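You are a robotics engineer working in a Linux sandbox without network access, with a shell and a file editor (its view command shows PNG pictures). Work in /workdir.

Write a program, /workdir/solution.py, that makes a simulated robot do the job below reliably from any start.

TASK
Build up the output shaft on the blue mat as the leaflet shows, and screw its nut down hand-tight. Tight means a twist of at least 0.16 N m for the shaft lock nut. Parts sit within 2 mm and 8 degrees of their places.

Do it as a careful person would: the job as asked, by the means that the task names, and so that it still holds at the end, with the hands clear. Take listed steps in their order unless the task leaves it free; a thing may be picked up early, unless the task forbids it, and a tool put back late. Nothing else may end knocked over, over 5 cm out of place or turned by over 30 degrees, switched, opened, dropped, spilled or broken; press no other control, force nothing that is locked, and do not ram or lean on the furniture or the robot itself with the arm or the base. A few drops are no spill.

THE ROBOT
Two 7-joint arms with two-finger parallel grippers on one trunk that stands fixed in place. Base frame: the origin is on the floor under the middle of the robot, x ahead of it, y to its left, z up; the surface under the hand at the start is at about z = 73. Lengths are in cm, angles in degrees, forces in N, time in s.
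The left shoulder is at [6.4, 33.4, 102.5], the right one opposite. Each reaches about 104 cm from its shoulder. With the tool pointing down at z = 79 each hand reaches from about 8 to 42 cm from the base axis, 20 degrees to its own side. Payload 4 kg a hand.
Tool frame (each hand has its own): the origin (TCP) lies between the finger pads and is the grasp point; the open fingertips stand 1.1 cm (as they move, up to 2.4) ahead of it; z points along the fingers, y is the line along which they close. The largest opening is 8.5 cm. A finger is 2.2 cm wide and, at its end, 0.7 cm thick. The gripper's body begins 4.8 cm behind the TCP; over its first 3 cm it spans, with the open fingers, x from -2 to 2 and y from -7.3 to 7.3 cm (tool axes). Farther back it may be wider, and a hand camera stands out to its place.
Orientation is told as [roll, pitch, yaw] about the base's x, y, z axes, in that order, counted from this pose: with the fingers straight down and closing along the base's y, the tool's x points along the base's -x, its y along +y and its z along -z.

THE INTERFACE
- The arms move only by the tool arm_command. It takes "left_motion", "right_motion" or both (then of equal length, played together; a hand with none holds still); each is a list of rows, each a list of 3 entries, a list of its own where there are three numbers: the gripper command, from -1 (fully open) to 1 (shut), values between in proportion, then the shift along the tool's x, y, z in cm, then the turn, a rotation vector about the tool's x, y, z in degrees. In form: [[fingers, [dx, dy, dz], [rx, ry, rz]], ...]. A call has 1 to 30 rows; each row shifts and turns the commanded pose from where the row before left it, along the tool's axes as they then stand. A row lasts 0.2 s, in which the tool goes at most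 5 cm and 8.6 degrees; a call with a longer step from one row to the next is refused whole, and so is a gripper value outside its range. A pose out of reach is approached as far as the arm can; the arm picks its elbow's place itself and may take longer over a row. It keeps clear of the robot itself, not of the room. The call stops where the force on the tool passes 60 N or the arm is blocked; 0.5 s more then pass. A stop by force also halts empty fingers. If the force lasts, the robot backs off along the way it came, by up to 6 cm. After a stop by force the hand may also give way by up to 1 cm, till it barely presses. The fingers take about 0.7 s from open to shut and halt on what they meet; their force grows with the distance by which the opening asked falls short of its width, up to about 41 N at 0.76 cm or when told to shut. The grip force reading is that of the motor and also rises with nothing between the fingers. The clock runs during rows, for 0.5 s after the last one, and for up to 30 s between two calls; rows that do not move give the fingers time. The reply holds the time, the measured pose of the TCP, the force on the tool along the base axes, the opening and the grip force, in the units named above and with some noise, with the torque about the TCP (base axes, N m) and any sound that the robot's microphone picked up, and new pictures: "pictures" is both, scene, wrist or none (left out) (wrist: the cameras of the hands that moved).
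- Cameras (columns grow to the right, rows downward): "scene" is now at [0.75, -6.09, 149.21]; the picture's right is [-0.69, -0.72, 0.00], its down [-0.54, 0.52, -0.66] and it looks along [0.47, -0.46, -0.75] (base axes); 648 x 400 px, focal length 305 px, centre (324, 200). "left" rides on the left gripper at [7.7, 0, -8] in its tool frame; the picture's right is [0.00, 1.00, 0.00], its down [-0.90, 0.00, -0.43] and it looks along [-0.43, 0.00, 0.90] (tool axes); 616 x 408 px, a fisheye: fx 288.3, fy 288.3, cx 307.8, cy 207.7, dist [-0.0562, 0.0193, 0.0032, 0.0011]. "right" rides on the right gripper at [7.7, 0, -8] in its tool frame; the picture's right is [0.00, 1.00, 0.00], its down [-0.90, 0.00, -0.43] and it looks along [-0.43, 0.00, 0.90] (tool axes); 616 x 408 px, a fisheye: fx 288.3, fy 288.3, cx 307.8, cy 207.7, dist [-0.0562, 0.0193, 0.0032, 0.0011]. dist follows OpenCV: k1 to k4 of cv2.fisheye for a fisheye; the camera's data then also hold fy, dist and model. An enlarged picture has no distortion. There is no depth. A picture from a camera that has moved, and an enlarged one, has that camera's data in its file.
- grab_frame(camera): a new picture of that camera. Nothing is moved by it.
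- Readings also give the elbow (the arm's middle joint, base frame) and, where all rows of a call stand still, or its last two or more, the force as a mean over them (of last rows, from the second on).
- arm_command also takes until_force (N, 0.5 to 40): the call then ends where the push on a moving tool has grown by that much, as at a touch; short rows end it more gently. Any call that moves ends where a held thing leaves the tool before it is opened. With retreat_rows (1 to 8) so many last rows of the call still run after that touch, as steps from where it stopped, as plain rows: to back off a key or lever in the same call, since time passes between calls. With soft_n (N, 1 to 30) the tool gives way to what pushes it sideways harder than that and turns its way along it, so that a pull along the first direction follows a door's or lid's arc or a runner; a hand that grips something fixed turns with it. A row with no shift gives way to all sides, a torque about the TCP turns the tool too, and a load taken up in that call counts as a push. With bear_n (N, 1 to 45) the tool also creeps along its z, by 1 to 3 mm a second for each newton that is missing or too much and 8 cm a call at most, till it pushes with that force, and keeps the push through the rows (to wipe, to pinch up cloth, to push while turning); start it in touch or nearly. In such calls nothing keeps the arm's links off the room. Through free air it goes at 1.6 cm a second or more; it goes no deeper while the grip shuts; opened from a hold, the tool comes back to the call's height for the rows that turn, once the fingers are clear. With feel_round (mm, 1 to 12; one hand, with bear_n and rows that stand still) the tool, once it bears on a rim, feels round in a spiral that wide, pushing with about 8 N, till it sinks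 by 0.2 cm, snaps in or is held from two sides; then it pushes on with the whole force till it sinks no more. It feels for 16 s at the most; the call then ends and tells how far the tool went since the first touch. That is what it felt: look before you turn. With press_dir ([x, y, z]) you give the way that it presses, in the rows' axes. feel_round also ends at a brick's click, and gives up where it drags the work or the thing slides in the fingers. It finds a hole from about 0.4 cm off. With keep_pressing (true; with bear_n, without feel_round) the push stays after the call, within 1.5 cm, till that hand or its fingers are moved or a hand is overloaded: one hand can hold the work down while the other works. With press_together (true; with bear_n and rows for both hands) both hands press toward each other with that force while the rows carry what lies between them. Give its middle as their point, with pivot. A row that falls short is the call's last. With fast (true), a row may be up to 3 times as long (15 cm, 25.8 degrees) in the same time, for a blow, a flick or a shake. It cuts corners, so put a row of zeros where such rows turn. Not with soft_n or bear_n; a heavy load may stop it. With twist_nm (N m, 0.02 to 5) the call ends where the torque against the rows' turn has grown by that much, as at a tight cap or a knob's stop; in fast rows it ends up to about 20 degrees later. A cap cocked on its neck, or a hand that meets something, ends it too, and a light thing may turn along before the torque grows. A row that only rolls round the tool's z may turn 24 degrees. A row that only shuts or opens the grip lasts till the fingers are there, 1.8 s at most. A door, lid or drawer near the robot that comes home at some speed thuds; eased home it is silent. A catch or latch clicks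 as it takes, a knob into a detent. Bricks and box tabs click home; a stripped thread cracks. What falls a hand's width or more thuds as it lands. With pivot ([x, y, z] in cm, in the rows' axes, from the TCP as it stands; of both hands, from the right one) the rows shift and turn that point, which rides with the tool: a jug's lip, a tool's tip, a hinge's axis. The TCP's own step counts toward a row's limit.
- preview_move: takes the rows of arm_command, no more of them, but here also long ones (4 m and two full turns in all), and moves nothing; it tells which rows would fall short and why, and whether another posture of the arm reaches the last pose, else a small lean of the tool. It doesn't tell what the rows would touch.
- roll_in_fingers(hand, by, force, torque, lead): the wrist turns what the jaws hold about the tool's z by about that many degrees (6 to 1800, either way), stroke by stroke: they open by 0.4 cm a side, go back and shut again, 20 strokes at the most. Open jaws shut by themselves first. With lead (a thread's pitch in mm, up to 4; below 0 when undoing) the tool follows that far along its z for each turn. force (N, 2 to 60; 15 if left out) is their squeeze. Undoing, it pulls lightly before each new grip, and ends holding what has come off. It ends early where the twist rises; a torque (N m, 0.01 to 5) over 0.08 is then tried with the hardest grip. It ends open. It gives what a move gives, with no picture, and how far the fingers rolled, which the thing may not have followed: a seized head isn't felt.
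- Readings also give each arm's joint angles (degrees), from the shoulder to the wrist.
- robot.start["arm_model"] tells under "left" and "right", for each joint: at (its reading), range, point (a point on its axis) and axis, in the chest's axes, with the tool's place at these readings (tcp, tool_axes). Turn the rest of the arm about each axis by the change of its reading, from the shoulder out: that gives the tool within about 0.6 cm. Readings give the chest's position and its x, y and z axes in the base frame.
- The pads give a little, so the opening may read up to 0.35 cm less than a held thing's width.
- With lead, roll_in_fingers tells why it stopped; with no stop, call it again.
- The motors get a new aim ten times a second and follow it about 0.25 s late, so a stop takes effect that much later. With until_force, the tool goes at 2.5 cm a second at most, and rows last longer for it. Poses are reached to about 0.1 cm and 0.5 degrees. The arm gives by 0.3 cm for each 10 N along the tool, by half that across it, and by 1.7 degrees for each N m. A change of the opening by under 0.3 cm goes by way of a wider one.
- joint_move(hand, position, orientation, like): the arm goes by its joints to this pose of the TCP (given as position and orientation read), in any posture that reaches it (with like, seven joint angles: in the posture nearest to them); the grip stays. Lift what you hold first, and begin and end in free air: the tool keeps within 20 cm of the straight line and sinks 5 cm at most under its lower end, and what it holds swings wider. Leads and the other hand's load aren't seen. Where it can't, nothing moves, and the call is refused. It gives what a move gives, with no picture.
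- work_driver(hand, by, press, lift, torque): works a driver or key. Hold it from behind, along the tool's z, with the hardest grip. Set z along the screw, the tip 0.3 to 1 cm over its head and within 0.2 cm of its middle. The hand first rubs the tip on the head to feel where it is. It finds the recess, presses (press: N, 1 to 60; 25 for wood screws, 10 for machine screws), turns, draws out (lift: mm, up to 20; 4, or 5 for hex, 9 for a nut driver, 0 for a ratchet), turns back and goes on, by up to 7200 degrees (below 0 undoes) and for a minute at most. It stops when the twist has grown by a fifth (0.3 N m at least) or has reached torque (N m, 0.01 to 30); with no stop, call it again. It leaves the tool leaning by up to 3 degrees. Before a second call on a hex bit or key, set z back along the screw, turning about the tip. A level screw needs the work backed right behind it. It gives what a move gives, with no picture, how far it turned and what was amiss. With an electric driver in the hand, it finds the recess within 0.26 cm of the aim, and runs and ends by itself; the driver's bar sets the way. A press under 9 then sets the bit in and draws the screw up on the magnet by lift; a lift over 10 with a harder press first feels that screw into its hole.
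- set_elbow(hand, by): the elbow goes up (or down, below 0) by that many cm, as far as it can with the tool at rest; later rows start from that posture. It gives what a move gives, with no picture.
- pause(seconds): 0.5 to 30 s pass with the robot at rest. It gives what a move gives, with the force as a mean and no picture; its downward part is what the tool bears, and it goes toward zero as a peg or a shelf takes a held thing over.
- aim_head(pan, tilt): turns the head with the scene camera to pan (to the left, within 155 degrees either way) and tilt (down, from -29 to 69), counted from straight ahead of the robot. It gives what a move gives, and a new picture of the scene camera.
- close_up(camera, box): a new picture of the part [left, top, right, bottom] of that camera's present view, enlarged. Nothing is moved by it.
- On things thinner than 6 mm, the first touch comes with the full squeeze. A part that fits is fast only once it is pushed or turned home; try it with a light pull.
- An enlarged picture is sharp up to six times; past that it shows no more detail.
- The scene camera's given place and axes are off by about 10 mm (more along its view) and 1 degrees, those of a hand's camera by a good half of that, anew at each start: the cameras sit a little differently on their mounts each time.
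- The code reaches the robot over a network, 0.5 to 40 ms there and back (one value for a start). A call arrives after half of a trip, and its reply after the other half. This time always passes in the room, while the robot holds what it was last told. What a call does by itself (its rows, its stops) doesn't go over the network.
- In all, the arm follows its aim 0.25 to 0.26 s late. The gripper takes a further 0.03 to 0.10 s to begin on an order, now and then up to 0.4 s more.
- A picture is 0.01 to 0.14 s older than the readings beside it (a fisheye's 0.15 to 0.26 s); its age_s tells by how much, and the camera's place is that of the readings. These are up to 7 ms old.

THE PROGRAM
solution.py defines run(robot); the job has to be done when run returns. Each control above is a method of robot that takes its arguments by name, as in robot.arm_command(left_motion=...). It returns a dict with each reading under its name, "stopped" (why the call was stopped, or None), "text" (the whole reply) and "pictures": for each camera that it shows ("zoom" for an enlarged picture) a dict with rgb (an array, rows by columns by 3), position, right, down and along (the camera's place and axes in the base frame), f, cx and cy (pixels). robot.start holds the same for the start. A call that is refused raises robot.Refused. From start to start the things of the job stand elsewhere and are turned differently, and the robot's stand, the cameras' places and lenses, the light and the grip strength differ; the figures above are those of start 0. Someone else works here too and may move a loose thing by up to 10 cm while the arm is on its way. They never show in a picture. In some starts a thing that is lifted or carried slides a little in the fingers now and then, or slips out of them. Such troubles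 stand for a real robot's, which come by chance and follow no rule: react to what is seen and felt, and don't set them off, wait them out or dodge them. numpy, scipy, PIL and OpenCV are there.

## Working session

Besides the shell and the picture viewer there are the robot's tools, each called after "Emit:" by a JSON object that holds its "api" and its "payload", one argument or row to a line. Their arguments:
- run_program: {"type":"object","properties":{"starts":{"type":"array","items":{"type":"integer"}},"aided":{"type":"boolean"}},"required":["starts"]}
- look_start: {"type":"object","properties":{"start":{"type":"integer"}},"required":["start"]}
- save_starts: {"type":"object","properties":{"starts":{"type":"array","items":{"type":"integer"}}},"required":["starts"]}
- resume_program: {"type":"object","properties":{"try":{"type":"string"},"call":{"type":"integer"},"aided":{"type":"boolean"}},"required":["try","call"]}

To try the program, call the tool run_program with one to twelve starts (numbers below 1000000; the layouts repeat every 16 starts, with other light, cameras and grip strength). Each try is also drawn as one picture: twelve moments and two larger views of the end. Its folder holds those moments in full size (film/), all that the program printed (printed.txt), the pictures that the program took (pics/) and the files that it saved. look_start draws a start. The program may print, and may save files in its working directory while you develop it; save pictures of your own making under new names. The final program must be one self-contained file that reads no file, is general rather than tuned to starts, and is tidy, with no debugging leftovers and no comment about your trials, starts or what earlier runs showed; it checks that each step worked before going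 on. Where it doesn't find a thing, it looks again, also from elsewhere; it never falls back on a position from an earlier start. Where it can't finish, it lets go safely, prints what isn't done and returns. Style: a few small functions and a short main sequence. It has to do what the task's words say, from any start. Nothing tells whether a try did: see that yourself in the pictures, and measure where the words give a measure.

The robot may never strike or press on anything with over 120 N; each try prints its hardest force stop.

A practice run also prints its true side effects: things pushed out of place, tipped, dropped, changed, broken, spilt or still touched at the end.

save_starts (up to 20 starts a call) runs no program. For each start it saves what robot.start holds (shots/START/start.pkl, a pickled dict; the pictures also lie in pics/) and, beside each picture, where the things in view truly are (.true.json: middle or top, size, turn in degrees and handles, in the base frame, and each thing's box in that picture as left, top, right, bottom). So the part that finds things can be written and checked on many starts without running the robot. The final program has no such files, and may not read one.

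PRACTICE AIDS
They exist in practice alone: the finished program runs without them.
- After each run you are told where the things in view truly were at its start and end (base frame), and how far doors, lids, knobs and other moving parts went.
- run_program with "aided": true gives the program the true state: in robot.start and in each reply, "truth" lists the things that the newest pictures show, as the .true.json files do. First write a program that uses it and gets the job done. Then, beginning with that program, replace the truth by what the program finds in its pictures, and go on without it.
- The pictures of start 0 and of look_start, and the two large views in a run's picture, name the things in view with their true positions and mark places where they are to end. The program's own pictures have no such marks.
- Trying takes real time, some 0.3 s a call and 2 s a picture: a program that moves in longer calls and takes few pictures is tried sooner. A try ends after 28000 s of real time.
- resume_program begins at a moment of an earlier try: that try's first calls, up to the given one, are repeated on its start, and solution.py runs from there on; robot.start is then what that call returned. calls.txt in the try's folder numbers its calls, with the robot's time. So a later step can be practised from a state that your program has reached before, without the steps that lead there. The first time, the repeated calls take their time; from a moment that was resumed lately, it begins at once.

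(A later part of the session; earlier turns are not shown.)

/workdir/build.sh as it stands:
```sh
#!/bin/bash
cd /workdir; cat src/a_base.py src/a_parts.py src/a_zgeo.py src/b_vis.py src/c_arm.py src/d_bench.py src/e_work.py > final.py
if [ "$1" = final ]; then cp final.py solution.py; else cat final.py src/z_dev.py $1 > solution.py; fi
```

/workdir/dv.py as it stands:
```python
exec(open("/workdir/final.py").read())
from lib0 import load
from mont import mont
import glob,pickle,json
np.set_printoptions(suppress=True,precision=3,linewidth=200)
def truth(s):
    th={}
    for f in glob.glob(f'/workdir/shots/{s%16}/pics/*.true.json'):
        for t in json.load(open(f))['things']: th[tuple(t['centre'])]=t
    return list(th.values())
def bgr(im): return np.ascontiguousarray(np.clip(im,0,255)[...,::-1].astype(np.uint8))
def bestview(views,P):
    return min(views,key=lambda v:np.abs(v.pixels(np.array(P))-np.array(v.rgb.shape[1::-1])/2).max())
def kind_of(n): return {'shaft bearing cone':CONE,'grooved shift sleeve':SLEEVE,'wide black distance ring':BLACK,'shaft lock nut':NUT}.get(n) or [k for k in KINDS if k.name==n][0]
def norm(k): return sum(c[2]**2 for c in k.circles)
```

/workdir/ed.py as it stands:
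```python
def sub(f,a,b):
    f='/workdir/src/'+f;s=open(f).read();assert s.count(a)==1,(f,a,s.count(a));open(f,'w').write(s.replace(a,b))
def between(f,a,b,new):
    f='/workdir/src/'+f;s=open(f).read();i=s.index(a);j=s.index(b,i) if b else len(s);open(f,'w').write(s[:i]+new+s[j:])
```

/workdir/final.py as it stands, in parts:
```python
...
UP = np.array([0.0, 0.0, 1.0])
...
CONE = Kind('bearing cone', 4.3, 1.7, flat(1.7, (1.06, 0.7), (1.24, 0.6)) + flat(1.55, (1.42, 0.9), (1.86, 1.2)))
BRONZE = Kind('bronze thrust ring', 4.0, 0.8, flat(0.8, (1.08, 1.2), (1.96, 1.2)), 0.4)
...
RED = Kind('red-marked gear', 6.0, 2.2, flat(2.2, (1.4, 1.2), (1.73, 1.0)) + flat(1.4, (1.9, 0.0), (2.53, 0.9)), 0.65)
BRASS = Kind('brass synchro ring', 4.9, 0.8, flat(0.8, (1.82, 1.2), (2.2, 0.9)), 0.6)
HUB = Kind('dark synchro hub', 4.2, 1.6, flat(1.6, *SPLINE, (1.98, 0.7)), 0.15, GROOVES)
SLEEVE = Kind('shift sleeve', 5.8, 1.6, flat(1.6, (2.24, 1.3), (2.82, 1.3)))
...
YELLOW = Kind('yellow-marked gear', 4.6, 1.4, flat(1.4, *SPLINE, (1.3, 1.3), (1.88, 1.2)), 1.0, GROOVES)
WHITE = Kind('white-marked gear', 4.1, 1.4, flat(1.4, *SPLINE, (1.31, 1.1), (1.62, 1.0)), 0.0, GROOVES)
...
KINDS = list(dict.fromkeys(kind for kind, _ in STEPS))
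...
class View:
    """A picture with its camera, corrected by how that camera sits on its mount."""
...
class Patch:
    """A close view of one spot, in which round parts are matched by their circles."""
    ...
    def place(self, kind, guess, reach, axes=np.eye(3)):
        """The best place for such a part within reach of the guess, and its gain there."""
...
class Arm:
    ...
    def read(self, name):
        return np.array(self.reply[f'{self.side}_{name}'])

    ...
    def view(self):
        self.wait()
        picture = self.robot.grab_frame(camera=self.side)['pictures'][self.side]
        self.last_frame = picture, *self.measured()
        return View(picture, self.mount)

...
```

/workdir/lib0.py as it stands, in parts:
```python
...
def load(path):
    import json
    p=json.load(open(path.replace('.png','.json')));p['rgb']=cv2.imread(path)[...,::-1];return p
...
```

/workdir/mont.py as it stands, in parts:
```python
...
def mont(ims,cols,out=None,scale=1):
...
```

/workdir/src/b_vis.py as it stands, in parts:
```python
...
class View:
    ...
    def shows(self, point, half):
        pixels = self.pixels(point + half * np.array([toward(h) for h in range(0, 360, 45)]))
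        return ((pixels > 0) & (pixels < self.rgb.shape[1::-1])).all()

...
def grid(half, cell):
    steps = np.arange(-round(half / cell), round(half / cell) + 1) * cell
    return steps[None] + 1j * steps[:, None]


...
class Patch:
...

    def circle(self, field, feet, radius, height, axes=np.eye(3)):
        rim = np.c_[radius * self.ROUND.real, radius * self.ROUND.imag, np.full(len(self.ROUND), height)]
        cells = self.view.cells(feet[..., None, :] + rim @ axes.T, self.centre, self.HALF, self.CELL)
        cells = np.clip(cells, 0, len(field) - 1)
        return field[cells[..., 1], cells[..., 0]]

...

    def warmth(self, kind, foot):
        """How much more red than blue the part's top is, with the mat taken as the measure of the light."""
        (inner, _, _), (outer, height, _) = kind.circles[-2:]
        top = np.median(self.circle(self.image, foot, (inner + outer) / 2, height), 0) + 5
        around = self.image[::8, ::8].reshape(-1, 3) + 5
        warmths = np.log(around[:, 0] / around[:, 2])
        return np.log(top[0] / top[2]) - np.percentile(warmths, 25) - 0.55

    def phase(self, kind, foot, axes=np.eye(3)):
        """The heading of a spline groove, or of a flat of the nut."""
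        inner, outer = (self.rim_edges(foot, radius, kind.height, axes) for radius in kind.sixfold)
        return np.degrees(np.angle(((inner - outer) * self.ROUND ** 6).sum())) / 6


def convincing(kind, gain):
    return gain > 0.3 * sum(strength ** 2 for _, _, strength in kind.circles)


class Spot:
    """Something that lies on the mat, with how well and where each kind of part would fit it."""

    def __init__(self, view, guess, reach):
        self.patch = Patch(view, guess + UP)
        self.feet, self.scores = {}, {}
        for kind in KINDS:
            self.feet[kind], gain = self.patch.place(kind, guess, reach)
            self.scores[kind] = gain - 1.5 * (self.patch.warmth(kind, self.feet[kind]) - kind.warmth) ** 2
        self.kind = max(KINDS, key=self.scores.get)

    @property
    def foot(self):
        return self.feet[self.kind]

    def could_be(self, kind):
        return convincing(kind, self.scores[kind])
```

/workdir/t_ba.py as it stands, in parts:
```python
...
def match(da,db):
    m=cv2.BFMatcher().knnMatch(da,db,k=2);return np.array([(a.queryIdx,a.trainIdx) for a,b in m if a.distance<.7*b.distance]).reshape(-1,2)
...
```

```bash
cd /workdir && grep -v '^   #' runs/021_start3/printed.txt | cut -c1-220 | head -120
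```

```text
BENCH [ 48.1  -50.63  73.  ] -44.99999999999998 (array([ 61.36, -56.55,  73.5 ]), np.float64(21.69367581995234), np.float64(-43.99999999999998)) (np.float64(-35.691208306635055), np.float64(36.115485322858845))
  END (np.float32(104.498924), array([ 47.98, -50.64,  95.6 ]))
  FIT (array([-0.01,  0.01, -0.  , -0.  , -0.  ,  0.  ]), array([ 47.99, -50.64,  95.6 ]), array([0.]))
  END (np.float32(23.426928), array([ 47.48, -50.4 ,  95.6 ]))
  END (np.float32(98.19533), array([ 47.63, -50.55,  95.6 ]))
  FIT (array([-0.04,  0.3 ,  0.56,  0.13,  0.29, -0.02]), array([ 47.74, -50.37,  96.05]), array([0.  , 0.01]))
  END (np.float32(11.964466), array([ 48.1 , -51.21,  96.05]))
  END (np.float32(104.81879), array([ 47.69, -50.74,  96.05]))
  FIT (array([-0.09,  0.16,  0.65,  0.16,  0.28, -0.05]), array([ 47.68, -50.55,  96.04]), array([0.  , 0.01, 0.  ]))
  END (np.float32(109.20441), array([ 47.73, -50.65,  96.04]))
  FIT (array([-0.21,  0.06,  0.61, -0.05,  0.65,  0.2 ]), array([ 47.7 , -50.6 ,  95.98]), array([0.01, 0.01, 0.01, 0.01]))
  FELT 95.58353437334334
  FIT (array([-0.21,  0.26,  0.94, -0.04,  0.65,  0.2 ]), array([ 47.7 , -50.6 ,  95.58]), array([0.01, 0.01, 0.01, 0.01]))
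SURVEY 18 of 18 
     shift sleeve [ 38.01 -57.51  72.98] 3.01 
     red-marked gear [ 56.96 -40.93  72.98] 2.55 
     brass synchro ring [ 74.75 -33.75  72.98] 1.97 
     brass synchro ring [ 26.07 -55.67  72.98] 2.25 
     green-marked gear [ 32.02 -65.3   72.98] 2.89 
     bearing cone [ 44.93 -64.02  72.98] 2.68 
     bronze thrust ring [ 22.94 -69.67  72.98] 2.98 
     yellow-marked gear [ 45.52 -39.13  72.98] 3.44 
     bronze thrust ring [ 15.67 -64.04  72.98] 1.84 
     bearing cone [ 61.65 -33.58  72.98] 3.19 
     dark synchro hub [ 51.97 -25.24  72.98] 0.87 
     white-marked gear [ 67.36 -26.47  72.98] 2.07 
     blue-marked gear [ 36.57 -43.96  72.98] 4.48 
     black distance ring [ 68.21 -38.47  72.98] 2.51 
     needle cage [ 59.7  -19.61  72.98] 2.35 
     needle cage [ 37.12 -70.76  72.98] 2.63 
     lock nut [ 62.66 -47.48  72.98] 1.61 
     bright distance collar [ 40.43 -81.01  72.98] 1.67
PICK bearing cone [ 61.65 -33.58  72.98] right 300 [  50.   33.   35.   90.   43.   60. -103.] clear 1.9
  HOVER [ 62.   -33.59  72.98] shift [ 0.35 -0.02  0.  ] [(0.69, 'needle c'), (1.98, 'bearing ')] [('shaft bearing cone', [62.1, -33.7, 73.8], -163.0, 0)]
  INSPECT [ 62.   -33.68  76.99] shift [-0.03 -0.03  0.  ] phase 0.0 mid z 77.84 [('shaft bearing cone', [62.0, -33.8, 77.8], -164.0, 0)]
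  INSPECT [ 47.75 -50.7   96.34] shift [ 0.   -0.11  0.  ] phase 25.0 mid z 97.19 [('shaft bearing cone', [47.7, -50.7, 97.2], 161.0, 0)]
  LOWERED [0.02 0.02 5.05]
  LOWERED [ 0.02 -0.02  4.01]
PICK bronze thrust ring [ 15.67 -64.04  72.98] right 180 [ -10.   37.   50.   91.   19.   94. -122.] clear 2.1
  HOVER [ 15.75 -63.96  72.98] shift [0.08 0.08 0.  ] [(0.78, 'yellow-m'), (2.93, 'bronze t')] []
  INSPECT [ 15.78 -64.05  76.93] shift [ 0.06 -0.06  0.  ] phase 0.0 mid z 77.33 []
  INSPECT [ 47.66 -50.59  96.37] shift [-0.05  0.02  0.  ] phase 5.0 mid z 96.77 []
  LOWERED [0.05 0.07 6.95]
  LOWERED [ 0.   -0.02  5.7 ]
PICK needle cage [ 59.7  -19.61  72.98] right 310 [  54.   32.   17.   86.   50.   70. -110.] clear 2.8
  HOVER [ 60.1  -19.69  72.98] shift [ 0.4  -0.08  0.  ] [(0.07, 'bright d'), (2.36, 'needle c')] [('needle cage', [60.2, -19.7, 74.1], 8.0, 0)]
  INSPECT [ 60.07 -19.69  77.01] shift [-0.02 -0.03  0.  ] phase 10.0 mid z 78.11 [('needle cage', [60.1, -19.7, 78.1], 8.0, 0)]
  INSPECT [ 47.75 -50.65  96.4 ] shift [ 0.03 -0.05  0.  ] phase -30.0 mid z 97.50 [('needle cage', [47.8, -50.6, 97.5], -32.0, 0)]
  LOWERED [0.06 0.02 7.58]
  LOWERED [-0.02  0.01  6.53]
PICK red-marked gear [ 56.96 -40.93  72.98] right 290 [ 55.  35.  53.  96.  34.  55. -99.] clear 2.4
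  HOVER [ 57.26 -41.05  72.98] shift [ 0.3  -0.13  0.  ] [(0.43, 'bearing '), (1.78, 'red-mark')] [('red-marked gear', [57.3, -41.1, 74.1], 133.0, 0)]
  INSPECT [ 57.34 -41.05  76.95] shift [0.02 0.02 0.  ] phase -10.0 mid z 78.05 [('red-marked gear', [57.3, -41.0, 78.1], 133.0, 0)]
  INSPECT [ 47.74 -50.65  96.34] shift [0. 0. 0.] phase -25.0 mid z 97.44 [('red-marked gear', [47.7, -50.6, 97.5], 118.0, 0)]
  LOWERED [0.05 0.14 7.81]
  LOWERED [-0.03  0.13  6.46]
PICK brass synchro ring [ 26.07 -55.67  72.98] right 240 [  54.   26.   72.  117.   31.   70. -115.] clear 1.7
  HOVER [ 26.16 -55.67  72.98] shift [0.1 0.  0. ] [(0.08, 'black di'), (2.03, 'brass sy')] [('brass synchro ring', [26.2, -55.6, 73.4], -7.0, 0)]
  INSPECT [ 26.15 -55.72  76.95] shift [ 0.05 -0.1   0.  ] phase -0.0 mid z 77.35 [('brass synchro ring', [26.2, -55.7, 77.4], -8.0, 0)]
  INSPECT [ 47.7  -50.51  96.35] shift [-0.03  0.05  0.  ] phase -25.0 mid z 96.75 [('brass synchro ring', [47.7, -50.5, 96.8], 27.0, 0)]
  LOWERED [ 0.1  -0.09  9.  ]
  LOWERED [0.06 0.01 7.89]
PICK dark synchro hub [ 51.97 -25.24  72.98] right 290 [  62.   34.   34.   87.   36.   79. -113.] clear 9.6
  HOVER [ 52.32 -25.35  72.98] shift [ 0.35 -0.11  0.  ] [(-0.78, 'lock nut'), (1.41, 'dark syn')] [('dark synchro hub', [52.4, -25.3, 73.8], 161.0, 0)]
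  INSPECT [ 52.33 -25.27  76.99] shift [-0.03  0.    0.  ] phase -19.2 mid z 77.79 [('dark synchro hub', [52.4, -25.3, 77.8], 161.0, 0)]
  INSPECT [ 47.76 -50.66  96.37] shift [ 0.03 -0.06  0.  ] phase -14.1 mid z 97.17 [('dark synchro hub', [47.8, -50.6, 97.2], 105.0, 0)]
  LOWERED [ 0.05 -0.02  9.9 ]
  LOWERED [ 0.04 -0.01  8.74]
PICK shift sleeve [ 38.01 -57.51  72.98] right 30 [-119.   30.  -62.  108.  -33.   62.  108.] clear 1.6
the shift sleeve is no longer where it was
SURVEY 12 of 12 
     shift sleeve [ 38.05 -57.51  72.98] 3.05 
     brass synchro ring [ 74.77 -33.72  72.98] 1.96 
     green-marked gear [ 32.05 -65.31  72.98] 2.98 
     bearing cone [ 44.95 -64.04  72.98] 2.61 
     yellow-marked gear [ 45.54 -39.11  72.98] 3.52 
     bronze thrust ring [ 22.98 -69.69  72.98] 3.00 
     white-marked gear [ 67.41 -26.44  72.98] 1.98 
     blue-marked gear [ 36.6  -43.94  72.98] 4.41 
     black distance ring [ 68.23 -38.45  72.98] 2.52 
     needle cage [ 37.12 -70.79  72.98] 2.64 
     lock nut [ 62.67 -47.48  72.98] 1.59 
     bright distance collar [ 40.45 -81.03  72.98] 1.68
PICK shift sleeve [ 38.05 -57.51  72.98] right 30 [-119.   30.  -62.  108.  -33.   62.  108.] clear 1.6
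the shift sleeve is no longer where it was
SURVEY 12 of 12 
     shift sleeve [ 38.03 -57.51  72.98] 3.11 
     green-marked gear [ 32.06 -65.31  72.98] 2.95 
     brass synchro ring [ 74.79 -33.73  72.98] 1.99 
     bearing cone [ 44.98 -64.05  72.98] 2.62 
     yellow-marked gear [ 45.55 -39.12  72.98] 3.44 
     bronze thrust ring [ 22.98 -69.69  72.98] 3.01 
     white-marked gear [ 67.39 -26.46  72.98] 1.84 
     blue-marked gear [ 36.59 -43.96  72.98] 4.43 
     black distance ring [ 68.23 -38.47  72.98] 2.48 
     needle cage [ 37.13 -70.79  72.98] 2.63 
     lock nut [ 62.67 -47.48  72.98] 1.56 
     bright distance collar [ 40.46 -81.03  72.98] 1.66
PICK shift sleeve [ 38.03 -57.51  72.98] right 30 [-119.   30.  -62.  108.  -33.   62.  108.] clear 1.6
the shift sleeve is no longer where it was
```

```bash
cd /workdir && ls runs/021_start3/pics/*zoom.png | tr '\n' ' '; grep -n 'close_up' runs/021_start3/calls.txt | sed -n '1,8p;36,48p' | cut -c1-150; cat lib0.py | head -40; cat mont.py
```

```text
runs/021_start3/pics/012_zoom.png runs/021_start3/pics/015_zoom.png runs/021_start3/pics/019_zoom.png runs/021_start3/pics/025_zoom.png runs/021_start3/pics/028_zoom.png runs/021_start3/pics/032_zoom.png runs/021_start3/pics/044_zoom.png runs/021_start3/pics/045_zoom.png runs/021_start3/pics/046_zoom.png runs/021_start3/pics/047_zoom.png runs/021_start3/pics/048_zoom.png runs/021_start3/pics/050_zoom.png runs/021_start3/pics/051_zoom.png runs/021_start3/pics/052_zoom.png runs/021_start3/pics/053_zoom.png runs/021_start3/pics/054_zoom.png runs/021_start3/pics/055_zoom.png runs/021_start3/pics/056_zoom.png runs/021_start3/pics/057_zoom.png runs/021_start3/pics/059_zoom.png runs/021_start3/pics/060_zoom.png runs/021_start3/pics/061_zoom.png runs/021_start3/pics/062_zoom.png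 runs/021_start3/pics/063_zoom.png runs/021_start3/pics/064_zoom.png runs/021_start3/pics/069_zoom.png runs/021_start3/pics/077_zoom.png runs/021_start3/pics/083_zoom.png runs/021_start3/pics/097_zoom.png runs/021_start3/pics/105_zoom.png runs/021_start3/pics/111_zoom.png runs/021_start3/pics/124_zoom.png runs/021_start3/pics/132_zoom.png runs/021_start3/pics/138_zoom.png runs/021_start3/pics/151_zoom.png runs/021_start3/pics/159_zoom.png runs/021_start3/pics/164_zoom.png runs/021_start3/pics/177_zoom.png runs/021_start3/pics/184_zoom.png runs/021_start3/pics/190_zoom.png runs/021_start3/pics/201_zoom.png runs/021_start3/pics/209_zoom.png runs/021_start3/pics/214_zoom.png runs/021_start3/pics/226_zoom.png runs/021_start3/pics/232_zoom.png runs/021_start3/pics/233_zoom.png runs/021_start3/pics/235_zoom.png runs/021_start3/pics/236_zoom.png runs/021_start3/pics/237_zoom.png runs/021_start3/pics/238_zoom.png runs/021_start3/pics/239_zoom.png runs/021_start3/pics/240_zoom.png runs/021_start3/pics/241_zoom.png runs/021_start3/pics/242_zoom.png runs/021_start3/pics/243_zoom.png runs/021_start3/pics/244_zoom.png runs/021_start3/pics/245_zoom.png runs/021_start3/pics/250_zoom.png runs/021_start3/pics/256_zoom.png runs/021_start3/pics/257_zoom.png runs/021_start3/pics/258_zoom.png runs/021_start3/pics/260_zoom.png runs/021_start3/pics/261_zoom.png runs/021_start3/pics/262_zoom.png runs/021_start3/pics/263_zoom.png runs/021_start3/pics/264_zoom.png runs/021_start3/pics/265_zoom.png runs/021_start3/pics/266_zoom.png runs/021_start3/pics/267_zoom.png runs/021_start3/pics/268_zoom.png runs/021_start3/pics/269_zoom.png runs/021_start3/pics/274_zoom.png 9:9 21.9 s close_up
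12:12 24.3 s close_up
15:15 26.5 s close_up
20:20 39.8 s close_up
23:23 42.0 s close_up
26:26 44.1 s close_up
36:36 62.4 s close_up
37:37 63.2 s close_up
134:134 187.9 s close_up
139:139 193.5 s close_up
150:150 212.4 s close_up
157:157 219.4 s close_up
162:162 225.4 s close_up
172:172 244.4 s close_up
179:179 251.2 s close_up
184:184 258.6 s close_up
194:194 286.7 s close_up
200:200 298.7 s close_up
201:201 299.4 s close_up
202:202 300.1 s close_up
203:203 300.8 s close_up
import numpy as np, cv2, pickle
from scipy.spatial.transform import Rotation as Rot
R0=np.diag([-1.,1.,-1.])
def rpy2R(o): return Rot.from_euler('xyz',o,degrees=True).as_matrix()@R0
def R2rpy(R): return Rot.from_matrix(R@R0).as_euler('xyz',degrees=True)
def toolR(heading,tilt,flip=False):
    """fingers point toward heading, tilted from straight down; flip: camera on the far/upper side"""
    R=Rot.from_euler('z',heading,degrees=True).as_matrix()@Rot.from_euler('y',-tilt,degrees=True).as_matrix()@R0
    return R@np.diag([-1.,-1.,1.]) if flip else R
class Arm:
    def __init__(s,robot,side):
        s.robot,s.side=robot,side; s.r=robot.start; s.g=-1.; s.sync()
    def meas(s): return np.array(s.r[s.side+'_position']),rpy2R(s.r[s.side+'_orientation'])
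    def sync(s): s.p,s.R=s.meas()
    def rows(s,p,R,g,step=4.5,turn=8.,n=1):
        rv=Rot.from_matrix(s.R.T@R).as_rotvec()
        n=int(max(n,np.ceil(np.linalg.norm(p-s.p)/step),np.ceil(np.degrees(np.linalg.norm(rv))/turn)))
        out=[];Rk=s.R
        for k in range(n):
            out.append([float(g),(Rk.T@(p-s.p)/n).tolist(),np.degrees(rv/n).tolist()])
            Rk=Rk@Rot.from_rotvec(rv/n).as_matrix()
        return out
    def cmd(s,rows,**kw):
        s.r=s.robot.arm_command(**{s.side+'_motion':rows},**kw); return s.r
    def go(s,p=None,R=None,g=None,step=4.5,turn=8.,n=1,wait=0,**kw):
        p=s.p if p is None else np.array(p,float); R=s.R if R is None else R
        if g is not None: s.g=g
        rows=s.rows(p,R,s.g,step,turn,n)+[[float(s.g),[0,0,0],[0,0,0]]]*wait
        for i in range(0,len(rows),30):
            s.cmd(rows[i:i+30],**kw)
            if s.r['stopped']: break
        if s.r['stopped']: print('STOP',s.r['stopped']); s.sync()
        else:
            s.p,s.R=p,R
            if np.linalg.norm(s.meas()[0]-p)>1.0: print('SHORT',s.r['text'][-400:]); raise RuntimeError('short')
        return s.r
    def show(s,tag=''):
        r=s.r;k=s.side
        print(tag,'t',r['t'],'p',r[k+'_position'],'err',np.round(s.meas()[0]-s.p,2),'o',r[k+'_orientation'],'F',r[k+'_wrist_force'],'T',r[k+'_ft_torque'],'gap',r[k+'_finger_gap'],r[k+'_gripper_force'],'q',r[k+'_joint angles'])
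def ray(pic,uv):
import sys,cv2,numpy as np
def mont(ims,cols,out=None,scale=1):
    ims=[cv2.imread(i) if isinstance(i,str) else i for i in ims]
    if scale!=1: ims=[cv2.resize(i,None,fx=scale,fy=scale,interpolation=cv2.INTER_AREA if scale<1 else cv2.INTER_CUBIC) for i in ims]
    h=max(i.shape[0] for i in ims);w=max(i.shape[1] for i in ims)
    rows=(len(ims)+cols-1)//cols
    M=np.zeros((rows*h,cols*w,3),np.uint8)
    for k,i in enumerate(ims):
        if i.ndim==2: i=np.dstack([i]*3)
        M[k//cols*h:k//cols*h+i.shape[0],k%cols*w:k%cols*w+i.shape[1]]=i
    if out: cv2.imwrite(out,M)
    return M
if __name__=='__main__':
    mont(sys.argv[4:],int(sys.argv[2]),sys.argv[1],float(sys.argv[3]))
```

```bash
cd /workdir && P=runs/021_start3/pics; python3 mont.py v/a.png 4 0.55 $P/012_zoom.png $P/015_zoom.png $P/019_zoom.png $P/025_zoom.png $P/028_zoom.png $P/032_zoom.png $P/226_zoom.png $P/250_zoom.png; cat $P/226_zoom.json
```

```text
{"position": [35.31, -59.06, 90.13], "right": [0.4989, -0.8666, 0.001], "down": [-0.7523, -0.4337, -0.496], "along": [0.4302, 0.2467, -0.8684], "f": 805.2, "cx": 307.6, "cy": -18.2, "age_s": 0.187}
```

View /workdir/v/a.png

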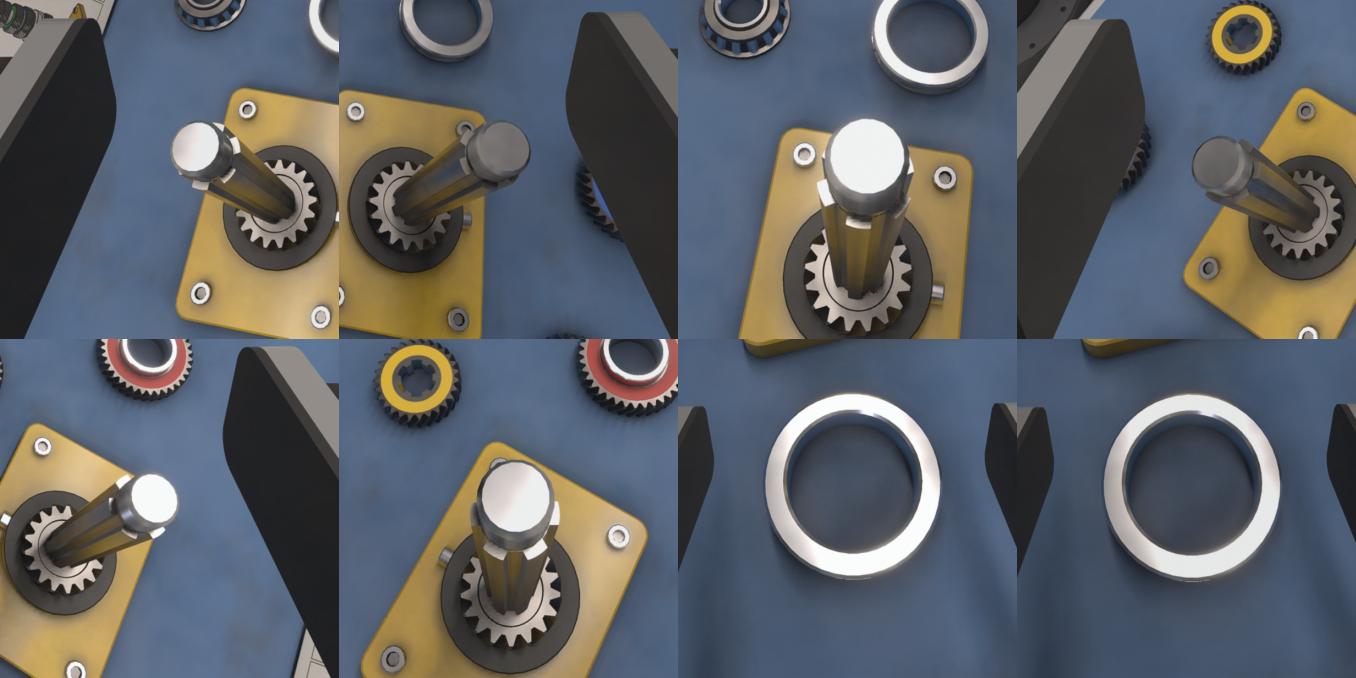

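```bash
cd /workdir && ./build.sh && cat > t_sc.py <<'EOF'
from dv import *
def pic(f):
    d=json.load(open(f+'.json'));d={k:(np.array(v) if isinstance(v,list) else v) for k,v in d.items()};d['rgb']=cv2.imread(f+'.png')[...,::-1].copy();return d
if __name__=='__main__':
    m=np.array([-0.21,  0.26,  0.94, -0.04,  0.65,  0.2 ])
    for f,k,g in (('226',SLEEVE,[38.1,-57.5]),('069',CONE,[62,-33.6]),('151',RED,[57.26,-41.05]),('201',HUB,[52.3,-25.35]),('097',BRONZE,[15.75,-63.96]),('177',BRASS,[26.16,-55.67])):
        v=View(pic(f'runs/021_start3/pics/{f}_zoom'),m);g=np.array([*g,73.]);P=Patch(v,g+UP)
        print(k.name,'norm %.1f'%norm(k),[(round(dz,1),round(float(P.place(k,g+dz*UP,1.5)[1]),1)) for dz in np.arange(-1,1.01,.2)])
EOF
python3 t_sc.py | sed 's/np.float64//g'; grep -h -A1 FELT runs/02[01]*/printed.txt | grep FIT
```

```text
shift sleeve norm 3.4 [((-1.0), -0.9), ((-0.8), -0.4), ((-0.6), 0.2), ((-0.4), 1.5), ((-0.2), 3.7), ((-0.0), 0.5), ((0.2), -0.6), ((0.4), -1.0), ((0.6), -1.4), ((0.8), -1.6), ((1.0), -1.5)]
bearing cone norm 3.1 [((-1.0), 0.3), ((-0.8), 0.5), ((-0.6), 1.1), ((-0.4), 1.9), ((-0.2), 2.3), ((-0.0), 1.8), ((0.2), 1.5), ((0.4), 0.9), ((0.6), 0.7), ((0.8), 0.4), ((1.0), 0.1)]
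red-marked gear norm 3.2 [((-1.0), -0.4), ((-0.8), -0.2), ((-0.6), 0.3), ((-0.4), 2.5), ((-0.2), 2.9), ((-0.0), 1.7), ((0.2), 0.8), ((0.4), -0.1), ((0.6), -0.7), ((0.8), -0.8), ((1.0), -0.7)]
dark synchro hub norm 1.1 [((-1.0), -0.3), ((-0.8), -0.2), ((-0.6), 0.1), ((-0.4), 0.8), ((-0.2), 1.4), ((-0.0), 1.3), ((0.2), 0.6), ((0.4), 0.1), ((0.6), -0.3), ((0.8), -0.4), ((1.0), -0.3)]
bronze thrust ring norm 2.9 [((-1.0), -0.2), ((-0.8), 0.5), ((-0.6), 1.4), ((-0.4), 2.7), ((-0.2), 3.5), ((-0.0), 2.9), ((0.2), 1.6), ((0.4), -0.0), ((0.6), -0.3), ((0.8), -0.5), ((1.0), -0.6)]
brass synchro ring norm 2.2 [((-1.0), -0.3), ((-0.8), -0.1), ((-0.6), 0.0), ((-0.4), 1.0), ((-0.2), 2.7), ((-0.0), 2.2), ((0.2), 0.7), ((0.4), -0.4), ((0.6), -0.5), ((0.8), -0.9), ((1.0), -0.7)]
```

```bash
cd /workdir && for r in runs/020_* runs/021_*; do echo == $r; grep -E "^PICK|bear_n|LOWERED|^the " $r/printed.txt | awk '/^PICK/{name=$2" "$3} /bear_n/{print name, prev; print substr($0,1,420); getline; print $0} /^the /{print} {prev=$0}' | cut -c1-420; done 2>&1 | head -90
```

```text
== runs/020_start0
== runs/020_start1
== runs/021_start2
red-marked gear   LOWERED [-0.02  0.09  7.2 ]
   #142 218.3 arm_cr {'bear_n': 10} p [47.71, -49.36, 81.65] F [-0.3, -0.8, 0.9] T [0.01, -0.02, -0.03] gap 5.99 q [42, 57, 43, 116, 43, 30, -136] stopped in row 3 (right hand): it sank and bears again, or is held from two sides; the commanded pose is now t 
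  LOWERED [0.11 0.07 6.49]
the green-marked gear sits badly in the fingers
== runs/021_start3
the shift sleeve is no longer where it was
the shift sleeve is no longer where it was
the shift sleeve is no longer where it was
== runs/021_start6
the bearing cone is not in the fingers
the bearing cone is not in the fingers
red-marked gear   LOWERED [0.02 0.06 7.27]
   #320 472.0 arm_cr {'bear_n': 10} p [68.53, -1.6, 82.22] F [-0.7, -1.8, 3.8] T [0.0, -0.1, -0.04] gap 5.9 q [53, 61, 11, 76, 67, 48, -125]  
  LOWERED [-0.06  0.03  7.08]
red-marked gear   LOWERED [-0.06  0.03  7.08]
   #322 490.9 arm_cr {'bear_n': 10} p [68.68, -1.5, 82.15] F [-3.8, -1.1, 8.0] T [-0.04, 0.0, -0.04] gap 5.9 q [53, 62, 12, 73, 62, 50, -122]  
  LOWERED [ 0.02 -0.    6.98]
red-marked gear   LOWERED [ 0.02 -0.    6.98]
   #324 498.8 arm_cr {'bear_n': 10} p [68.6, -1.58, 82.15] F [1.2, -0.5, -1.5] T [0.02, 0.01, -0.01] gap 5.9 q [54, 62, 13, 74, 62, 50, -123] stopped in row 3 (right hand): it sank and bears again, or is held from two sides; the commanded pose is now t 
  LOWERED [ 0.02 -0.01  7.02]
red-marked gear   LOWERED [ 0.02 -0.01  7.02]
   #326 517.5 arm_cr {'bear_n': 10} p [68.59, -1.55, 82.13] F [1.5, -0.7, 6.3] T [-0.07, -0.09, 0.02] gap 5.9 q [55, 63, 14, 73, 60, 50, -123]  
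  LOWERED [-0.04 -0.02  7.01]
red-marked gear   LOWERED [-0.04 -0.02  7.01]
   #328 531.3 arm_cr {'bear_n': 10} p [68.59, -1.58, 81.37] F [0.6, -0.5, 0.2] T [-0.02, -0.01, 0.0] gap 5.9 q [55, 64, 15, 72, 58, 50, -121] stopped in row 3 (right hand): it sank and bears again, or is held from two sides; the commanded pose is now t 
the red-marked gear does not go down to its seat
the red-marked gear does not go down to its seat
== runs/021_start7
the base plate is not in view: looking from elsewhere
the base plate is not in view: looking from elsewhere
the base plate is not in view: looking from elsewhere
the base plate is not in view: looking from elsewhere
the red-marked gear is not in the fingers
red-marked gear   LOWERED [0.06 0.03 7.23]
   #190 264.1 arm_cr {'bear_n': 10} p [68.72, -1.68, 81.69] F [0.1, 0.3, -0.6] T [0.03, 0.04, -0.02] gap 5.94 q [52, 60, 11, 82, 75, 42, -130] stopped in row 3 (right hand): it sank and bears again, or is held from two sides; the commanded pose is now t 
  LOWERED [0.17 0.02 6.49]
blue-marked gear   LOWERED [ 0.11  0.   10.77]
   #350 518.5 arm_cl {'bear_n': 10} p [68.55, -2.14, 86.25] F [1.0, -1.0, -0.4] T [0.0, -0.02, -0.02] gap 5.44 q [54, 56, 10, 81, 74, 42, -123] stopped in row 3 (left hand): it sank and bears again, or is held from two sides; the commanded pose is now th 
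  LOWERED [-0.02  0.08 10.3 ]
the white-marked gear is no longer where it was
the white-marked gear is no longer where it was
the white-marked gear is no longer where it was
```

```bash
cd /workdir && cat > /tmp/e1.py <<'EOF'
import sys; sys.path.insert(0,'/workdir')
from ed import *
between('b_vis.py','    def circle(self, field','    def warmth(self','''    def circle(self, field, feet, radius, height):
        middles = feet + height * UP - self.view.eye
        scales = (self.centre[2] - self.view.eye[2]) / middles[..., 2:] / self.CELL
        cells = (self.view.eye - self.centre + self.HALF)[:2] / self.CELL + 0.5 + middles[..., :2] * scales
        columns, rows = (np.clip((cells[..., [k]] + radius * scales * along).astype(np.int32), 0, len(field) - 1)
                         for k, along in enumerate((self.ROUND.real, self.ROUND.imag)))
        return field[rows, columns]

    def rim_edges(self, feet, radius, height):
        return (self.circle(self.edges, feet, radius, height) * self.ROUND ** -2).real

    def gain(self, kind, feet):
        """How much of the edges is explained by such a part with the middle of its underside at each of the feet."""
        return sum(strength * (2 * self.rim_edges(feet, radius, height).mean(-1) - strength)
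                   for radius, height, strength in kind.circles if strength)

    def place(self, kind, guess, reach, doubt=0.012):
        """The best fit within reach of the guess: its foot on the guess's level, its foot by its size, its gain."""
        share = 0.0
        for half, step, span, pitch in ((reach, 0.08, doubt, 0.012), (0.08, 0.016, 0.012, 0.003)):
            shifts = grid(half, step).ravel()
            shifts = shifts[abs(shifts) <= half]
            feet = guess + np.c_[shifts.real, shifts.imag, np.zeros(len(shifts))]
            shares = share + grid(span, pitch)[0].real
            sized = feet + shares[:, None, None] * (feet + kind.height * UP - self.view.eye)
            gains = self.gain(kind, sized)
            k, j = np.unravel_index(gains.argmax(), gains.shape)
            guess, share = feet[j], shares[k]
        return guess, sized[k, j], gains[k, j]

''')
sub('b_vis.py','def phase(self, kind, foot, axes=np.eye(3)):','def phase(self, kind, foot):')
sub('b_vis.py','self.rim_edges(foot, radius, kind.height, axes)','self.rim_edges(foot, radius, kind.height)')
between('b_vis.py','class Spot:',None,'''class Spot:
    """Something that lies on the mat, with how well and where each kind of part would fit it."""

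    def __init__(self, view, guess, reach):
        self.patch = Patch(view, guess + UP)
        self.feet, self.sized, self.scores = {}, {}, {}
        for kind in KINDS:
            self.feet[kind], self.sized[kind], gain = self.patch.place(kind, guess, reach)
            self.scores[kind] = gain - 1.5 * (self.patch.warmth(kind, self.sized[kind]) - kind.warmth) ** 2
        self.kind = max(KINDS, key=self.scores.get)

    @property
    def foot(self):
        return self.feet[self.kind]

    @property
    def phase(self):
        return self.patch.phase(self.kind, self.sized[self.kind]) if self.kind.sixfold else 0

    def could_be(self, kind):
        return convincing(kind, self.scores[kind])


''')
EOF
python3 /tmp/e1.py && ./build.sh && cat > t_hov.py <<'EOF'
# replay hover / inspect pictures of earlier runs through the present matcher
from t_sc import *
import re,sys,time
def events(run):
    txt=open(run+'/printed.txt').read().split('\n')
    zooms=sorted(glob.glob(run+'/pics/*_zoom.png'));return txt,zooms
for run in sys.argv[1:]:
    txt,zooms=events(run)
    fits=[l for l in txt if l.startswith('  FIT')]
    picks=[(re.match(r'PICK (.*?) \[(.*?)\] (\w+)',l).groups()) for l in txt if l.startswith('PICK')]
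    mounts={};side='right'
    for l in txt:
        m=re.match(r'   #\d+ \S+ \w+([lr]) ',l)
        if m: side={'l':'left','r':'right'}[m.group(1)]
        if l.startswith('  FIT'): mounts[side]=np.array(eval(re.search(r'array\((\[.*?\])\)',l).group(1)))
    print(run,mounts)
    done=set()
    for name,foot,side in picks:
        foot=np.array([float(x) for x in foot.split()]);k=kind_of(name)
        for z in zooms:
            d=json.load(open(z[:-4]+'.json'));e=np.array(d['position'])-foot
            if z in done or np.linalg.norm(e)>19 or e[2]>18.5: continue
            v=View(pic(z[:-4]),mounts[side])
            if not v.shows(foot+UP,1): continue
            done.add(z);t=time.time();s=Spot(v,foot,1.5);t=time.time()-t
            o=max((x for x in KINDS if x is not k),key=s.scores.get)
            print(z[-12:-9],'%-24s %.2f (%.2f) dz %.2f | %s %.2f (%.2f)  t %.1f'%(name,s.scores[k],s.scores[k]/norm(k),s.sized[k][2]-foot[2],o.name[:10],s.scores[o],s.scores[o]/norm(o),t));break
EOF
python3 t_hov.py runs/021_start3 runs/021_start7 runs/021_start2
```

```text
runs/021_start3 {'right': array([-0.21,  0.26,  0.94, -0.04,  0.65,  0.2 ])}
069 bearing cone             2.35 (0.76) dz -0.13 | green-mark 1.17 (0.40)  t 0.4
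097 bronze thrust ring       3.36 (1.17) dz -0.14 | yellow-mar 1.04 (0.28)  t 0.3
124 needle cage              2.45 (0.93) dz -0.17 | bright dis 1.34 (0.55)  t 0.3
151 red-marked gear          3.13 (0.96) dz -0.25 | brass sync 0.93 (0.42)  t 0.6
177 brass synchro ring       2.59 (1.15) dz -0.09 | black dist 1.02 (0.42)  t 0.3
201 dark synchro hub         1.53 (1.45) dz -0.09 | lock nut -0.80 (-0.63)  t 0.3
226 shift sleeve             3.62 (1.07) dz -0.22 | dark synch -0.33 (-0.31)  t 0.5
250 shift sleeve             3.66 (1.08) dz -0.22 | dark synch -0.31 (-0.30)  t 0.6
274 shift sleeve             3.58 (1.06) dz -0.22 | dark synch -0.30 (-0.28)  t 0.3
runs/021_start7 {'right': array([ 0.39,  0.07, -0.38,  0.07,  0.22,  0.13]), 'left': array([0.09, 0.51, 1.25, 0.17, 0.53, 0.18])}
082 bearing cone             2.75 (0.89) dz 0.05 | blue-marke 1.51 (0.35)  t 0.3
110 bronze thrust ring       3.75 (1.30) dz -0.05 | bearing co 1.41 (0.45)  t 0.3
137 needle cage              2.44 (0.92) dz 0.05 | bright dis 1.01 (0.42)  t 0.3
163 red-marked gear          2.95 (0.91) dz -0.09 | brass sync 0.87 (0.39)  t 0.3
170 red-marked gear          -1.57 (-0.48) dz 0.37 | dark synch -0.68 (-0.64)  t 0.3
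229 brass synchro ring       2.24 (1.00) dz 0.00 | black dist 0.70 (0.29)  t 0.4
253 dark synchro hub         1.47 (1.40) dz 0.05 | lock nut -0.66 (-0.52)  t 0.4
278 shift sleeve             3.84 (1.14) dz -0.10 | dark synch -0.37 (-0.36)  t 0.3
301 needle cage              3.03 (1.14) dz 0.09 | bright dis 0.53 (0.22)  t 0.3
352 brass synchro ring       2.70 (1.20) dz -0.14 | black dist 0.81 (0.33)  t 0.3
375 blue-marked gear         3.92 (0.89) dz -0.17 | bearing co 2.89 (0.93)  t 0.3
401 black distance ring      2.74 (1.13) dz 0.18 | dark synch 1.08 (1.03)  t 0.3
424 green-marked gear        3.34 (1.16) dz -0.09 | bright dis 2.16 (0.89)  t 0.3
448 bright distance collar   2.79 (1.15) dz -0.05 | green-mark 1.60 (0.55)  t 0.4
471 yellow-marked gear       2.65 (0.72) dz 0.00 | bright dis 1.88 (0.78)  t 0.3
494 white-marked gear        0.73 (0.26) dz -0.34 | bright dis 1.28 (0.53)  t 0.3
509 white-marked gear        0.73 (0.26) dz -0.10 | bright dis 0.94 (0.39)  t 0.3
523 white-marked gear        0.68 (0.25) dz -0.05 | bright dis 0.85 (0.35)  t 0.3
runs/021_start2 {'right': array([-0.43,  0.75,  0.36, -0.3 ,  0.06,  0.2 ])}
067 bearing cone             2.66 (0.86) dz 0.04 | blue-marke 1.49 (0.34)  t 0.3
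095 bronze thrust ring       3.78 (1.31) dz -0.05 | bearing co 1.35 (0.44)  t 0.3
122 needle cage              2.48 (0.94) dz 0.09 | lock nut 0.16 (0.13)  t 0.3
149 red-marked gear          3.08 (0.95) dz -0.17 | brass sync 0.84 (0.37)  t 0.3
177 brass synchro ring       2.77 (1.23) dz 0.05 | red-marked 0.39 (0.12)  t 0.3
202 dark synchro hub         1.20 (1.15) dz 0.05 | bright dis -0.79 (-0.33)  t 0.3
226 shift sleeve             2.53 (0.75) dz -0.04 | dark synch -0.20 (-0.19)  t 0.3
250 needle cage              2.73 (1.03) dz 0.09 | lock nut 0.38 (0.30)  t 0.3
274 brass synchro ring       2.51 (1.12) dz 0.05 | black dist 0.59 (0.25)  t 0.3
297 blue-marked gear         4.13 (0.94) dz 0.05 | bearing co 1.94 (0.63)  t 0.3
321 black distance ring      2.78 (1.15) dz 0.00 | dark synch 1.08 (1.03)  t 0.3
344 green-marked gear        3.47 (1.20) dz 0.05 | bright dis 2.26 (0.93)  t 0.3
```

```bash
cd /workdir && cat > /tmp/a.py <<'EOF'
import sys; sys.path.insert(0,'/workdir')
from t_sc import *
m=np.array([0.09, 0.51, 1.25, 0.17, 0.53, 0.18])
ims=[]
import re
L=[l for l in open('runs/021_start7/printed.txt') if l.startswith('PICK')]
print(L[-4:])
for f,k,l in (('471',YELLOW,L[-4]),('494',WHITE,L[-3])):
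    g=np.array([float(x) for x in re.search(r'\[(.*?)\]',l).group(1).split()])
    v=View(pic(f'runs/021_start7/pics/{f}_zoom'),m if 'left' in l else np.array([ 0.39,  0.07, -0.38,  0.07,  0.22,  0.13]));s=Spot(v,g,1.5)
    P=s.patch;ft=s.sized[k]
    print([(round(r,2),round(float(P.rim_edges(ft,r,k.height).mean()),1)) for r in np.arange(.7,2.4,.04)],P.warmth(k,ft))
    ims+=[bgr(v.rgb),cv2.resize(bgr(P.image),(616,616))]
mont(ims,4,'v/a.png',.6)
EOF
python3 /tmp/a.py | sed 's/np.float64//g'
```

```text
['PICK yellow-marked gear [53.58 11.63 73.  ] right 80 [ 47.  32.  36.  92. -83.  63. 106.] clear 6.8\n', 'PICK white-marked gear [66.91 28.06 73.  ] right 60 [ 44.  47.  13.  58. -54.  32.  56.] clear 5.7\n', 'PICK white-marked gear [66.93 28.07 73.  ] right 30 [ 46.  47. -13.  58.  54.  33. -56.] clear 4.5\n', 'PICK white-marked gear [66.91 28.05 73.  ] right 30 [ 46.  47. -13.  58.  54.  32. -56.] clear 4.5\n']
[((0.7), 0.1), ((0.74), 0.1), ((0.78), 0.1), ((0.82), 0.4), ((0.86), 0.2), ((0.9), -0.2), ((0.94), -0.2), ((0.98), -0.1), ((1.02), 0.5), ((1.06), 0.6), ((1.1), 0.1), ((1.14), -0.0), ((1.18), -0.0), ((1.22), 0.0), ((1.26), 0.6), ((1.3), 1.3), ((1.34), 0.6), ((1.38), 0.1), ((1.42), 0.0), ((1.46), 0.0), ((1.5), 0.0), ((1.54), 0.0), ((1.58), 0.0), ((1.62), 0.0), ((1.66), 0.0), ((1.7), 0.0), ((1.74), 0.0), ((1.78), 0.0), ((1.82), 0.1), ((1.86), 0.7), ((1.9), 0.6), ((1.94), 0.1), ((1.98), 0.3), ((2.02), 0.1), ((2.06), -0.2), ((2.1), -0.2), ((2.14), -0.2), ((2.18), -0.0), ((2.22), 0.3), ((2.26), 0.1), ((2.3), 0.3), ((2.34), 0.2), ((2.38), 0.2)] 0.8103656
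[((0.7), 0.0), ((0.74), 0.0), ((0.78), 0.1), ((0.82), 0.4), ((0.86), 0.3), ((0.9), -0.1), ((0.94), -0.2), ((0.98), -0.1), ((1.02), 0.4), ((1.06), 0.7), ((1.1), 0.3), ((1.14), 0.0), ((1.18), -0.0), ((1.22), 0.0), ((1.26), 0.2), ((1.3), 1.0), ((1.34), 0.4), ((1.38), 0.1), ((1.42), 0.0), ((1.46), 0.0), ((1.5), 0.0), ((1.54), 0.0), ((1.58), 0.0), ((1.62), 0.2), ((1.66), 0.2), ((1.7), 0.0), ((1.74), 0.3), ((1.78), 0.4), ((1.82), 0.0), ((1.86), -0.2), ((1.9), -0.4), ((1.94), -0.4), ((1.98), -0.1), ((2.02), 0.1), ((2.06), 0.2), ((2.1), 0.1), ((2.14), 0.1), ((2.18), 0.1), ((2.22), 0.2), ((2.26), 0.1), ((2.3), 0.1), ((2.34), 0.2), ((2.38), 0.2)] -0.044561088
```

View /workdir/v/a.png

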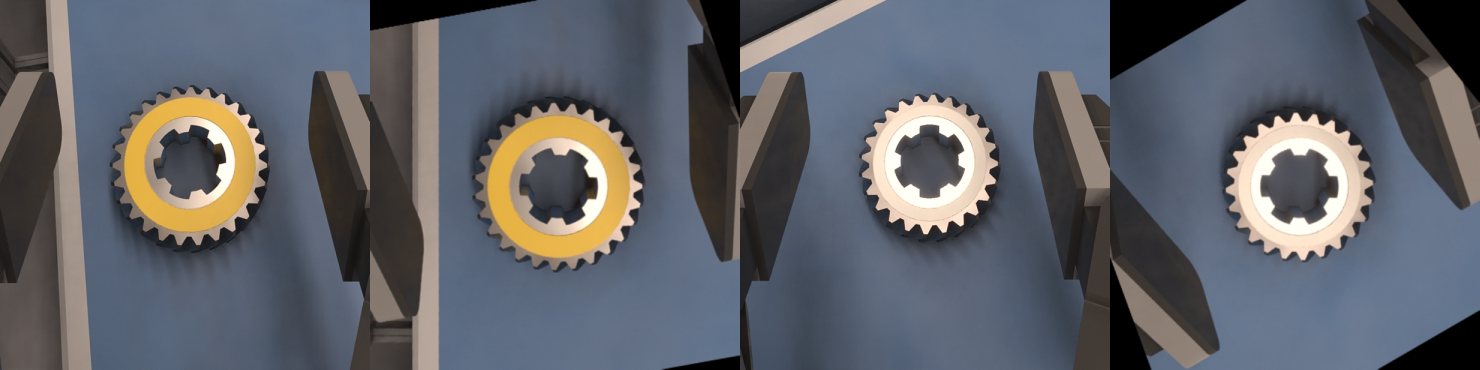

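```bash
cd /workdir && grep -n -B7 -A4 'fell short' runs/021_start7/printed.txt | cut -c1-330 | head -40; head -30 runs/021_start7/printed.txt | cut -c1-200; ls runs/021_start7/pics/*_right.png runs/021_start7/pics/*_left.png | head -8
```

```text
   #1 8.0 jointl  p [39.97, 55.02, 115.03] F [0.0, -1.3, 0.5] T [-0.01, 0.0, 0.01] gap 8.49 q [-32, 13, 1, 73, 0, 94, 3]  
   #2 17.5 jointr  p [60.33, -1.98, 109.55] F [0.6, -0.7, -0.6] T [-0.01, 0.0, -0.01] gap 8.54 q [32, 38, -2, 44, 8, 88, -33]  
the base plate is not in view: looking from elsewhere
   #5 19.8 jointr  p [57.37, -2.01, 109.63] F [0.4, -0.2, -0.5] T [0.0, 0.04, 0.0] gap 8.54 q [35, 33, 0, 53, 7, 84, -35]  
the base plate is not in view: looking from elsewhere
   #8 22.4 jointr  p [60.4, 1.01, 109.57] F [-0.7, 0.2, 0.5] T [0.0, -0.02, 0.03] gap 8.54 q [36, 42, 1, 38, 7, 91, -34]  
the base plate is not in view: looking from elsewhere
   #11 24.9 jointr  p [60.33, -5.02, 109.64] F [-0.1, -0.4, -0.7] T [0.02, 0.0, 0.01] gap 8.54 q [30, 35, 0, 50, 6, 85, -30]  
the base plate is not in view: looking from elsewhere
   #14 27.5 jointr  p [63.36, -2.05, 109.59] F [0.2, -0.8, 0.7] T [-0.01, -0.02, 0.0] gap 8.54 q [31, 43, 1, 34, 6, 92, -30]  
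BENCH [69.4 -1.4 73. ] 8.881784197001252e-16 (array([82.5 ,  6.92, 73.5 ]), np.float64(21.228311982108384), np.float64(1.0000000000000009)) (np.float64(-34.79999895095825), np.float64(34.9500010490417
   #17 29.6 arm_cr  p [63.36, -2.05, 109.58] F [0.0, -0.3, -0.1] T [0.0, 0.02, 0.02] gap 8.54 q [31, 43, 1, 34, 6, 92, -30]  
   #18 33.8 jointr  p [65.3, -5.92, 107.82] F [0.5, 0.3, 0.1] T [-0.01, -0.03, -0.02] gap 8.54 q [48, 37, 2, 73, 58, 68, -99]  
   #19 34.5 arm_cr  p [65.31, -5.93, 107.8] F [-0.2, 0.3, -0.3] T [0.0, 0.03, 0.02] gap 8.54 q [48, 37, 2, 73, 58, 68, -99]  
  END (np.float32(116.15178), array([69.83, -1.7 , 95.6 ]))
  FIT (array([-0.  ,  0.04, -0.02, -0.02, -0.  , -0.  ]), array([69.79, -1.67, 95.6 ]), array([0.]))
   #22 37.0 arm_cr  p [71.12, 4.53, 107.79] F [-0.8, 0.0, -0.2] T [0.01, -0.01, -0.03] gap 8.54 q [50, 56, 2, 35, 53, 80, -84]  
  END (np.float32(103.59235), array([69.91, -1.55, 95.6 ]))
  FIT (array([-0.  , -0.05, -0.18, -0.01,  0.07,  0.18]), array([69.89, -1.64, 95.48]), array([0., 0.]))
   #25 39.3 arm_cr  p [68.2, -0.79, 99.91] F [-0.3, -0.5, -0.3] T [0.0, -0.04, -0.02] gap 8.54 q [49, 48, 2, 66, 59, 66, -104]  
  END (np.float32(125.2232), array([69.89, -1.67, 95.48]))
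  FIT (array([-0.01, -0.04, -0.18,  0.08,  0.2 ,  0.14]), array([69.89, -1.71, 95.48]), array([0., 0., 0.]))
   #28 41.4 arm_cr  p [68.19, -0.83, 105.97] F [0.5, -0.8, -0.4] T [0.0, 0.02, 0.01] gap 8.54 q [49, 45, 2, 60, 56, 71, -96]  
   #29 51.2 jointr  p [75.58, -4.01, 107.73] F [-0.8, 0.7, 0.3] T [-0.01, 0.0, -0.01] gap 8.54 q [3, 54, -1, 40, -53, 76, 84]  
   #30 52.0 arm_cr  p [75.57, -4.0, 107.72] F [0.5, 0.6, -0.4] T [-0.02, 0.0, -0.02] gap 8.54 q [3, 54, -1, 40, -53, 76, 84]  
  END (np.float32(25.572582), array([69.14, -1.71, 95.48]))
   #33 55.1 arm_cr  p [63.86, -1.99, 107.68] F [0.7, 0.3, -0.7] T [0.0, 0.03, -0.01] gap 8.54 q [4, 36, -4, 76, -58, 63, 98]  
  END (np.float32(120.53581), array([69.16, -1.69, 95.48]))
  FIT (array([ 0.39,  0.13, -0.28,  0.07,  0.22,  0.14]), array([69.52, -1.96, 95.48]), array([0., 0., 0., 0.]))
   #36 57.4 arm_cr  p [69.78, -3.0, 99.82] F [-0.9, 0.3, 0.4] T [-0.02, 0.01, 0.04] gap 8.54 q [2, 48, -5, 67, -58, 62, 102]  
runs/021_start7/pics/000_left.png
runs/021_start7/pics/000_right.png
runs/021_start7/pics/006_right.png
runs/021_start7/pics/009_right.png
runs/021_start7/pics/013_right.png
runs/021_start7/pics/016_right.png
runs/021_start7/pics/020_right.png
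runs/021_start7/pics/057_right.png
```

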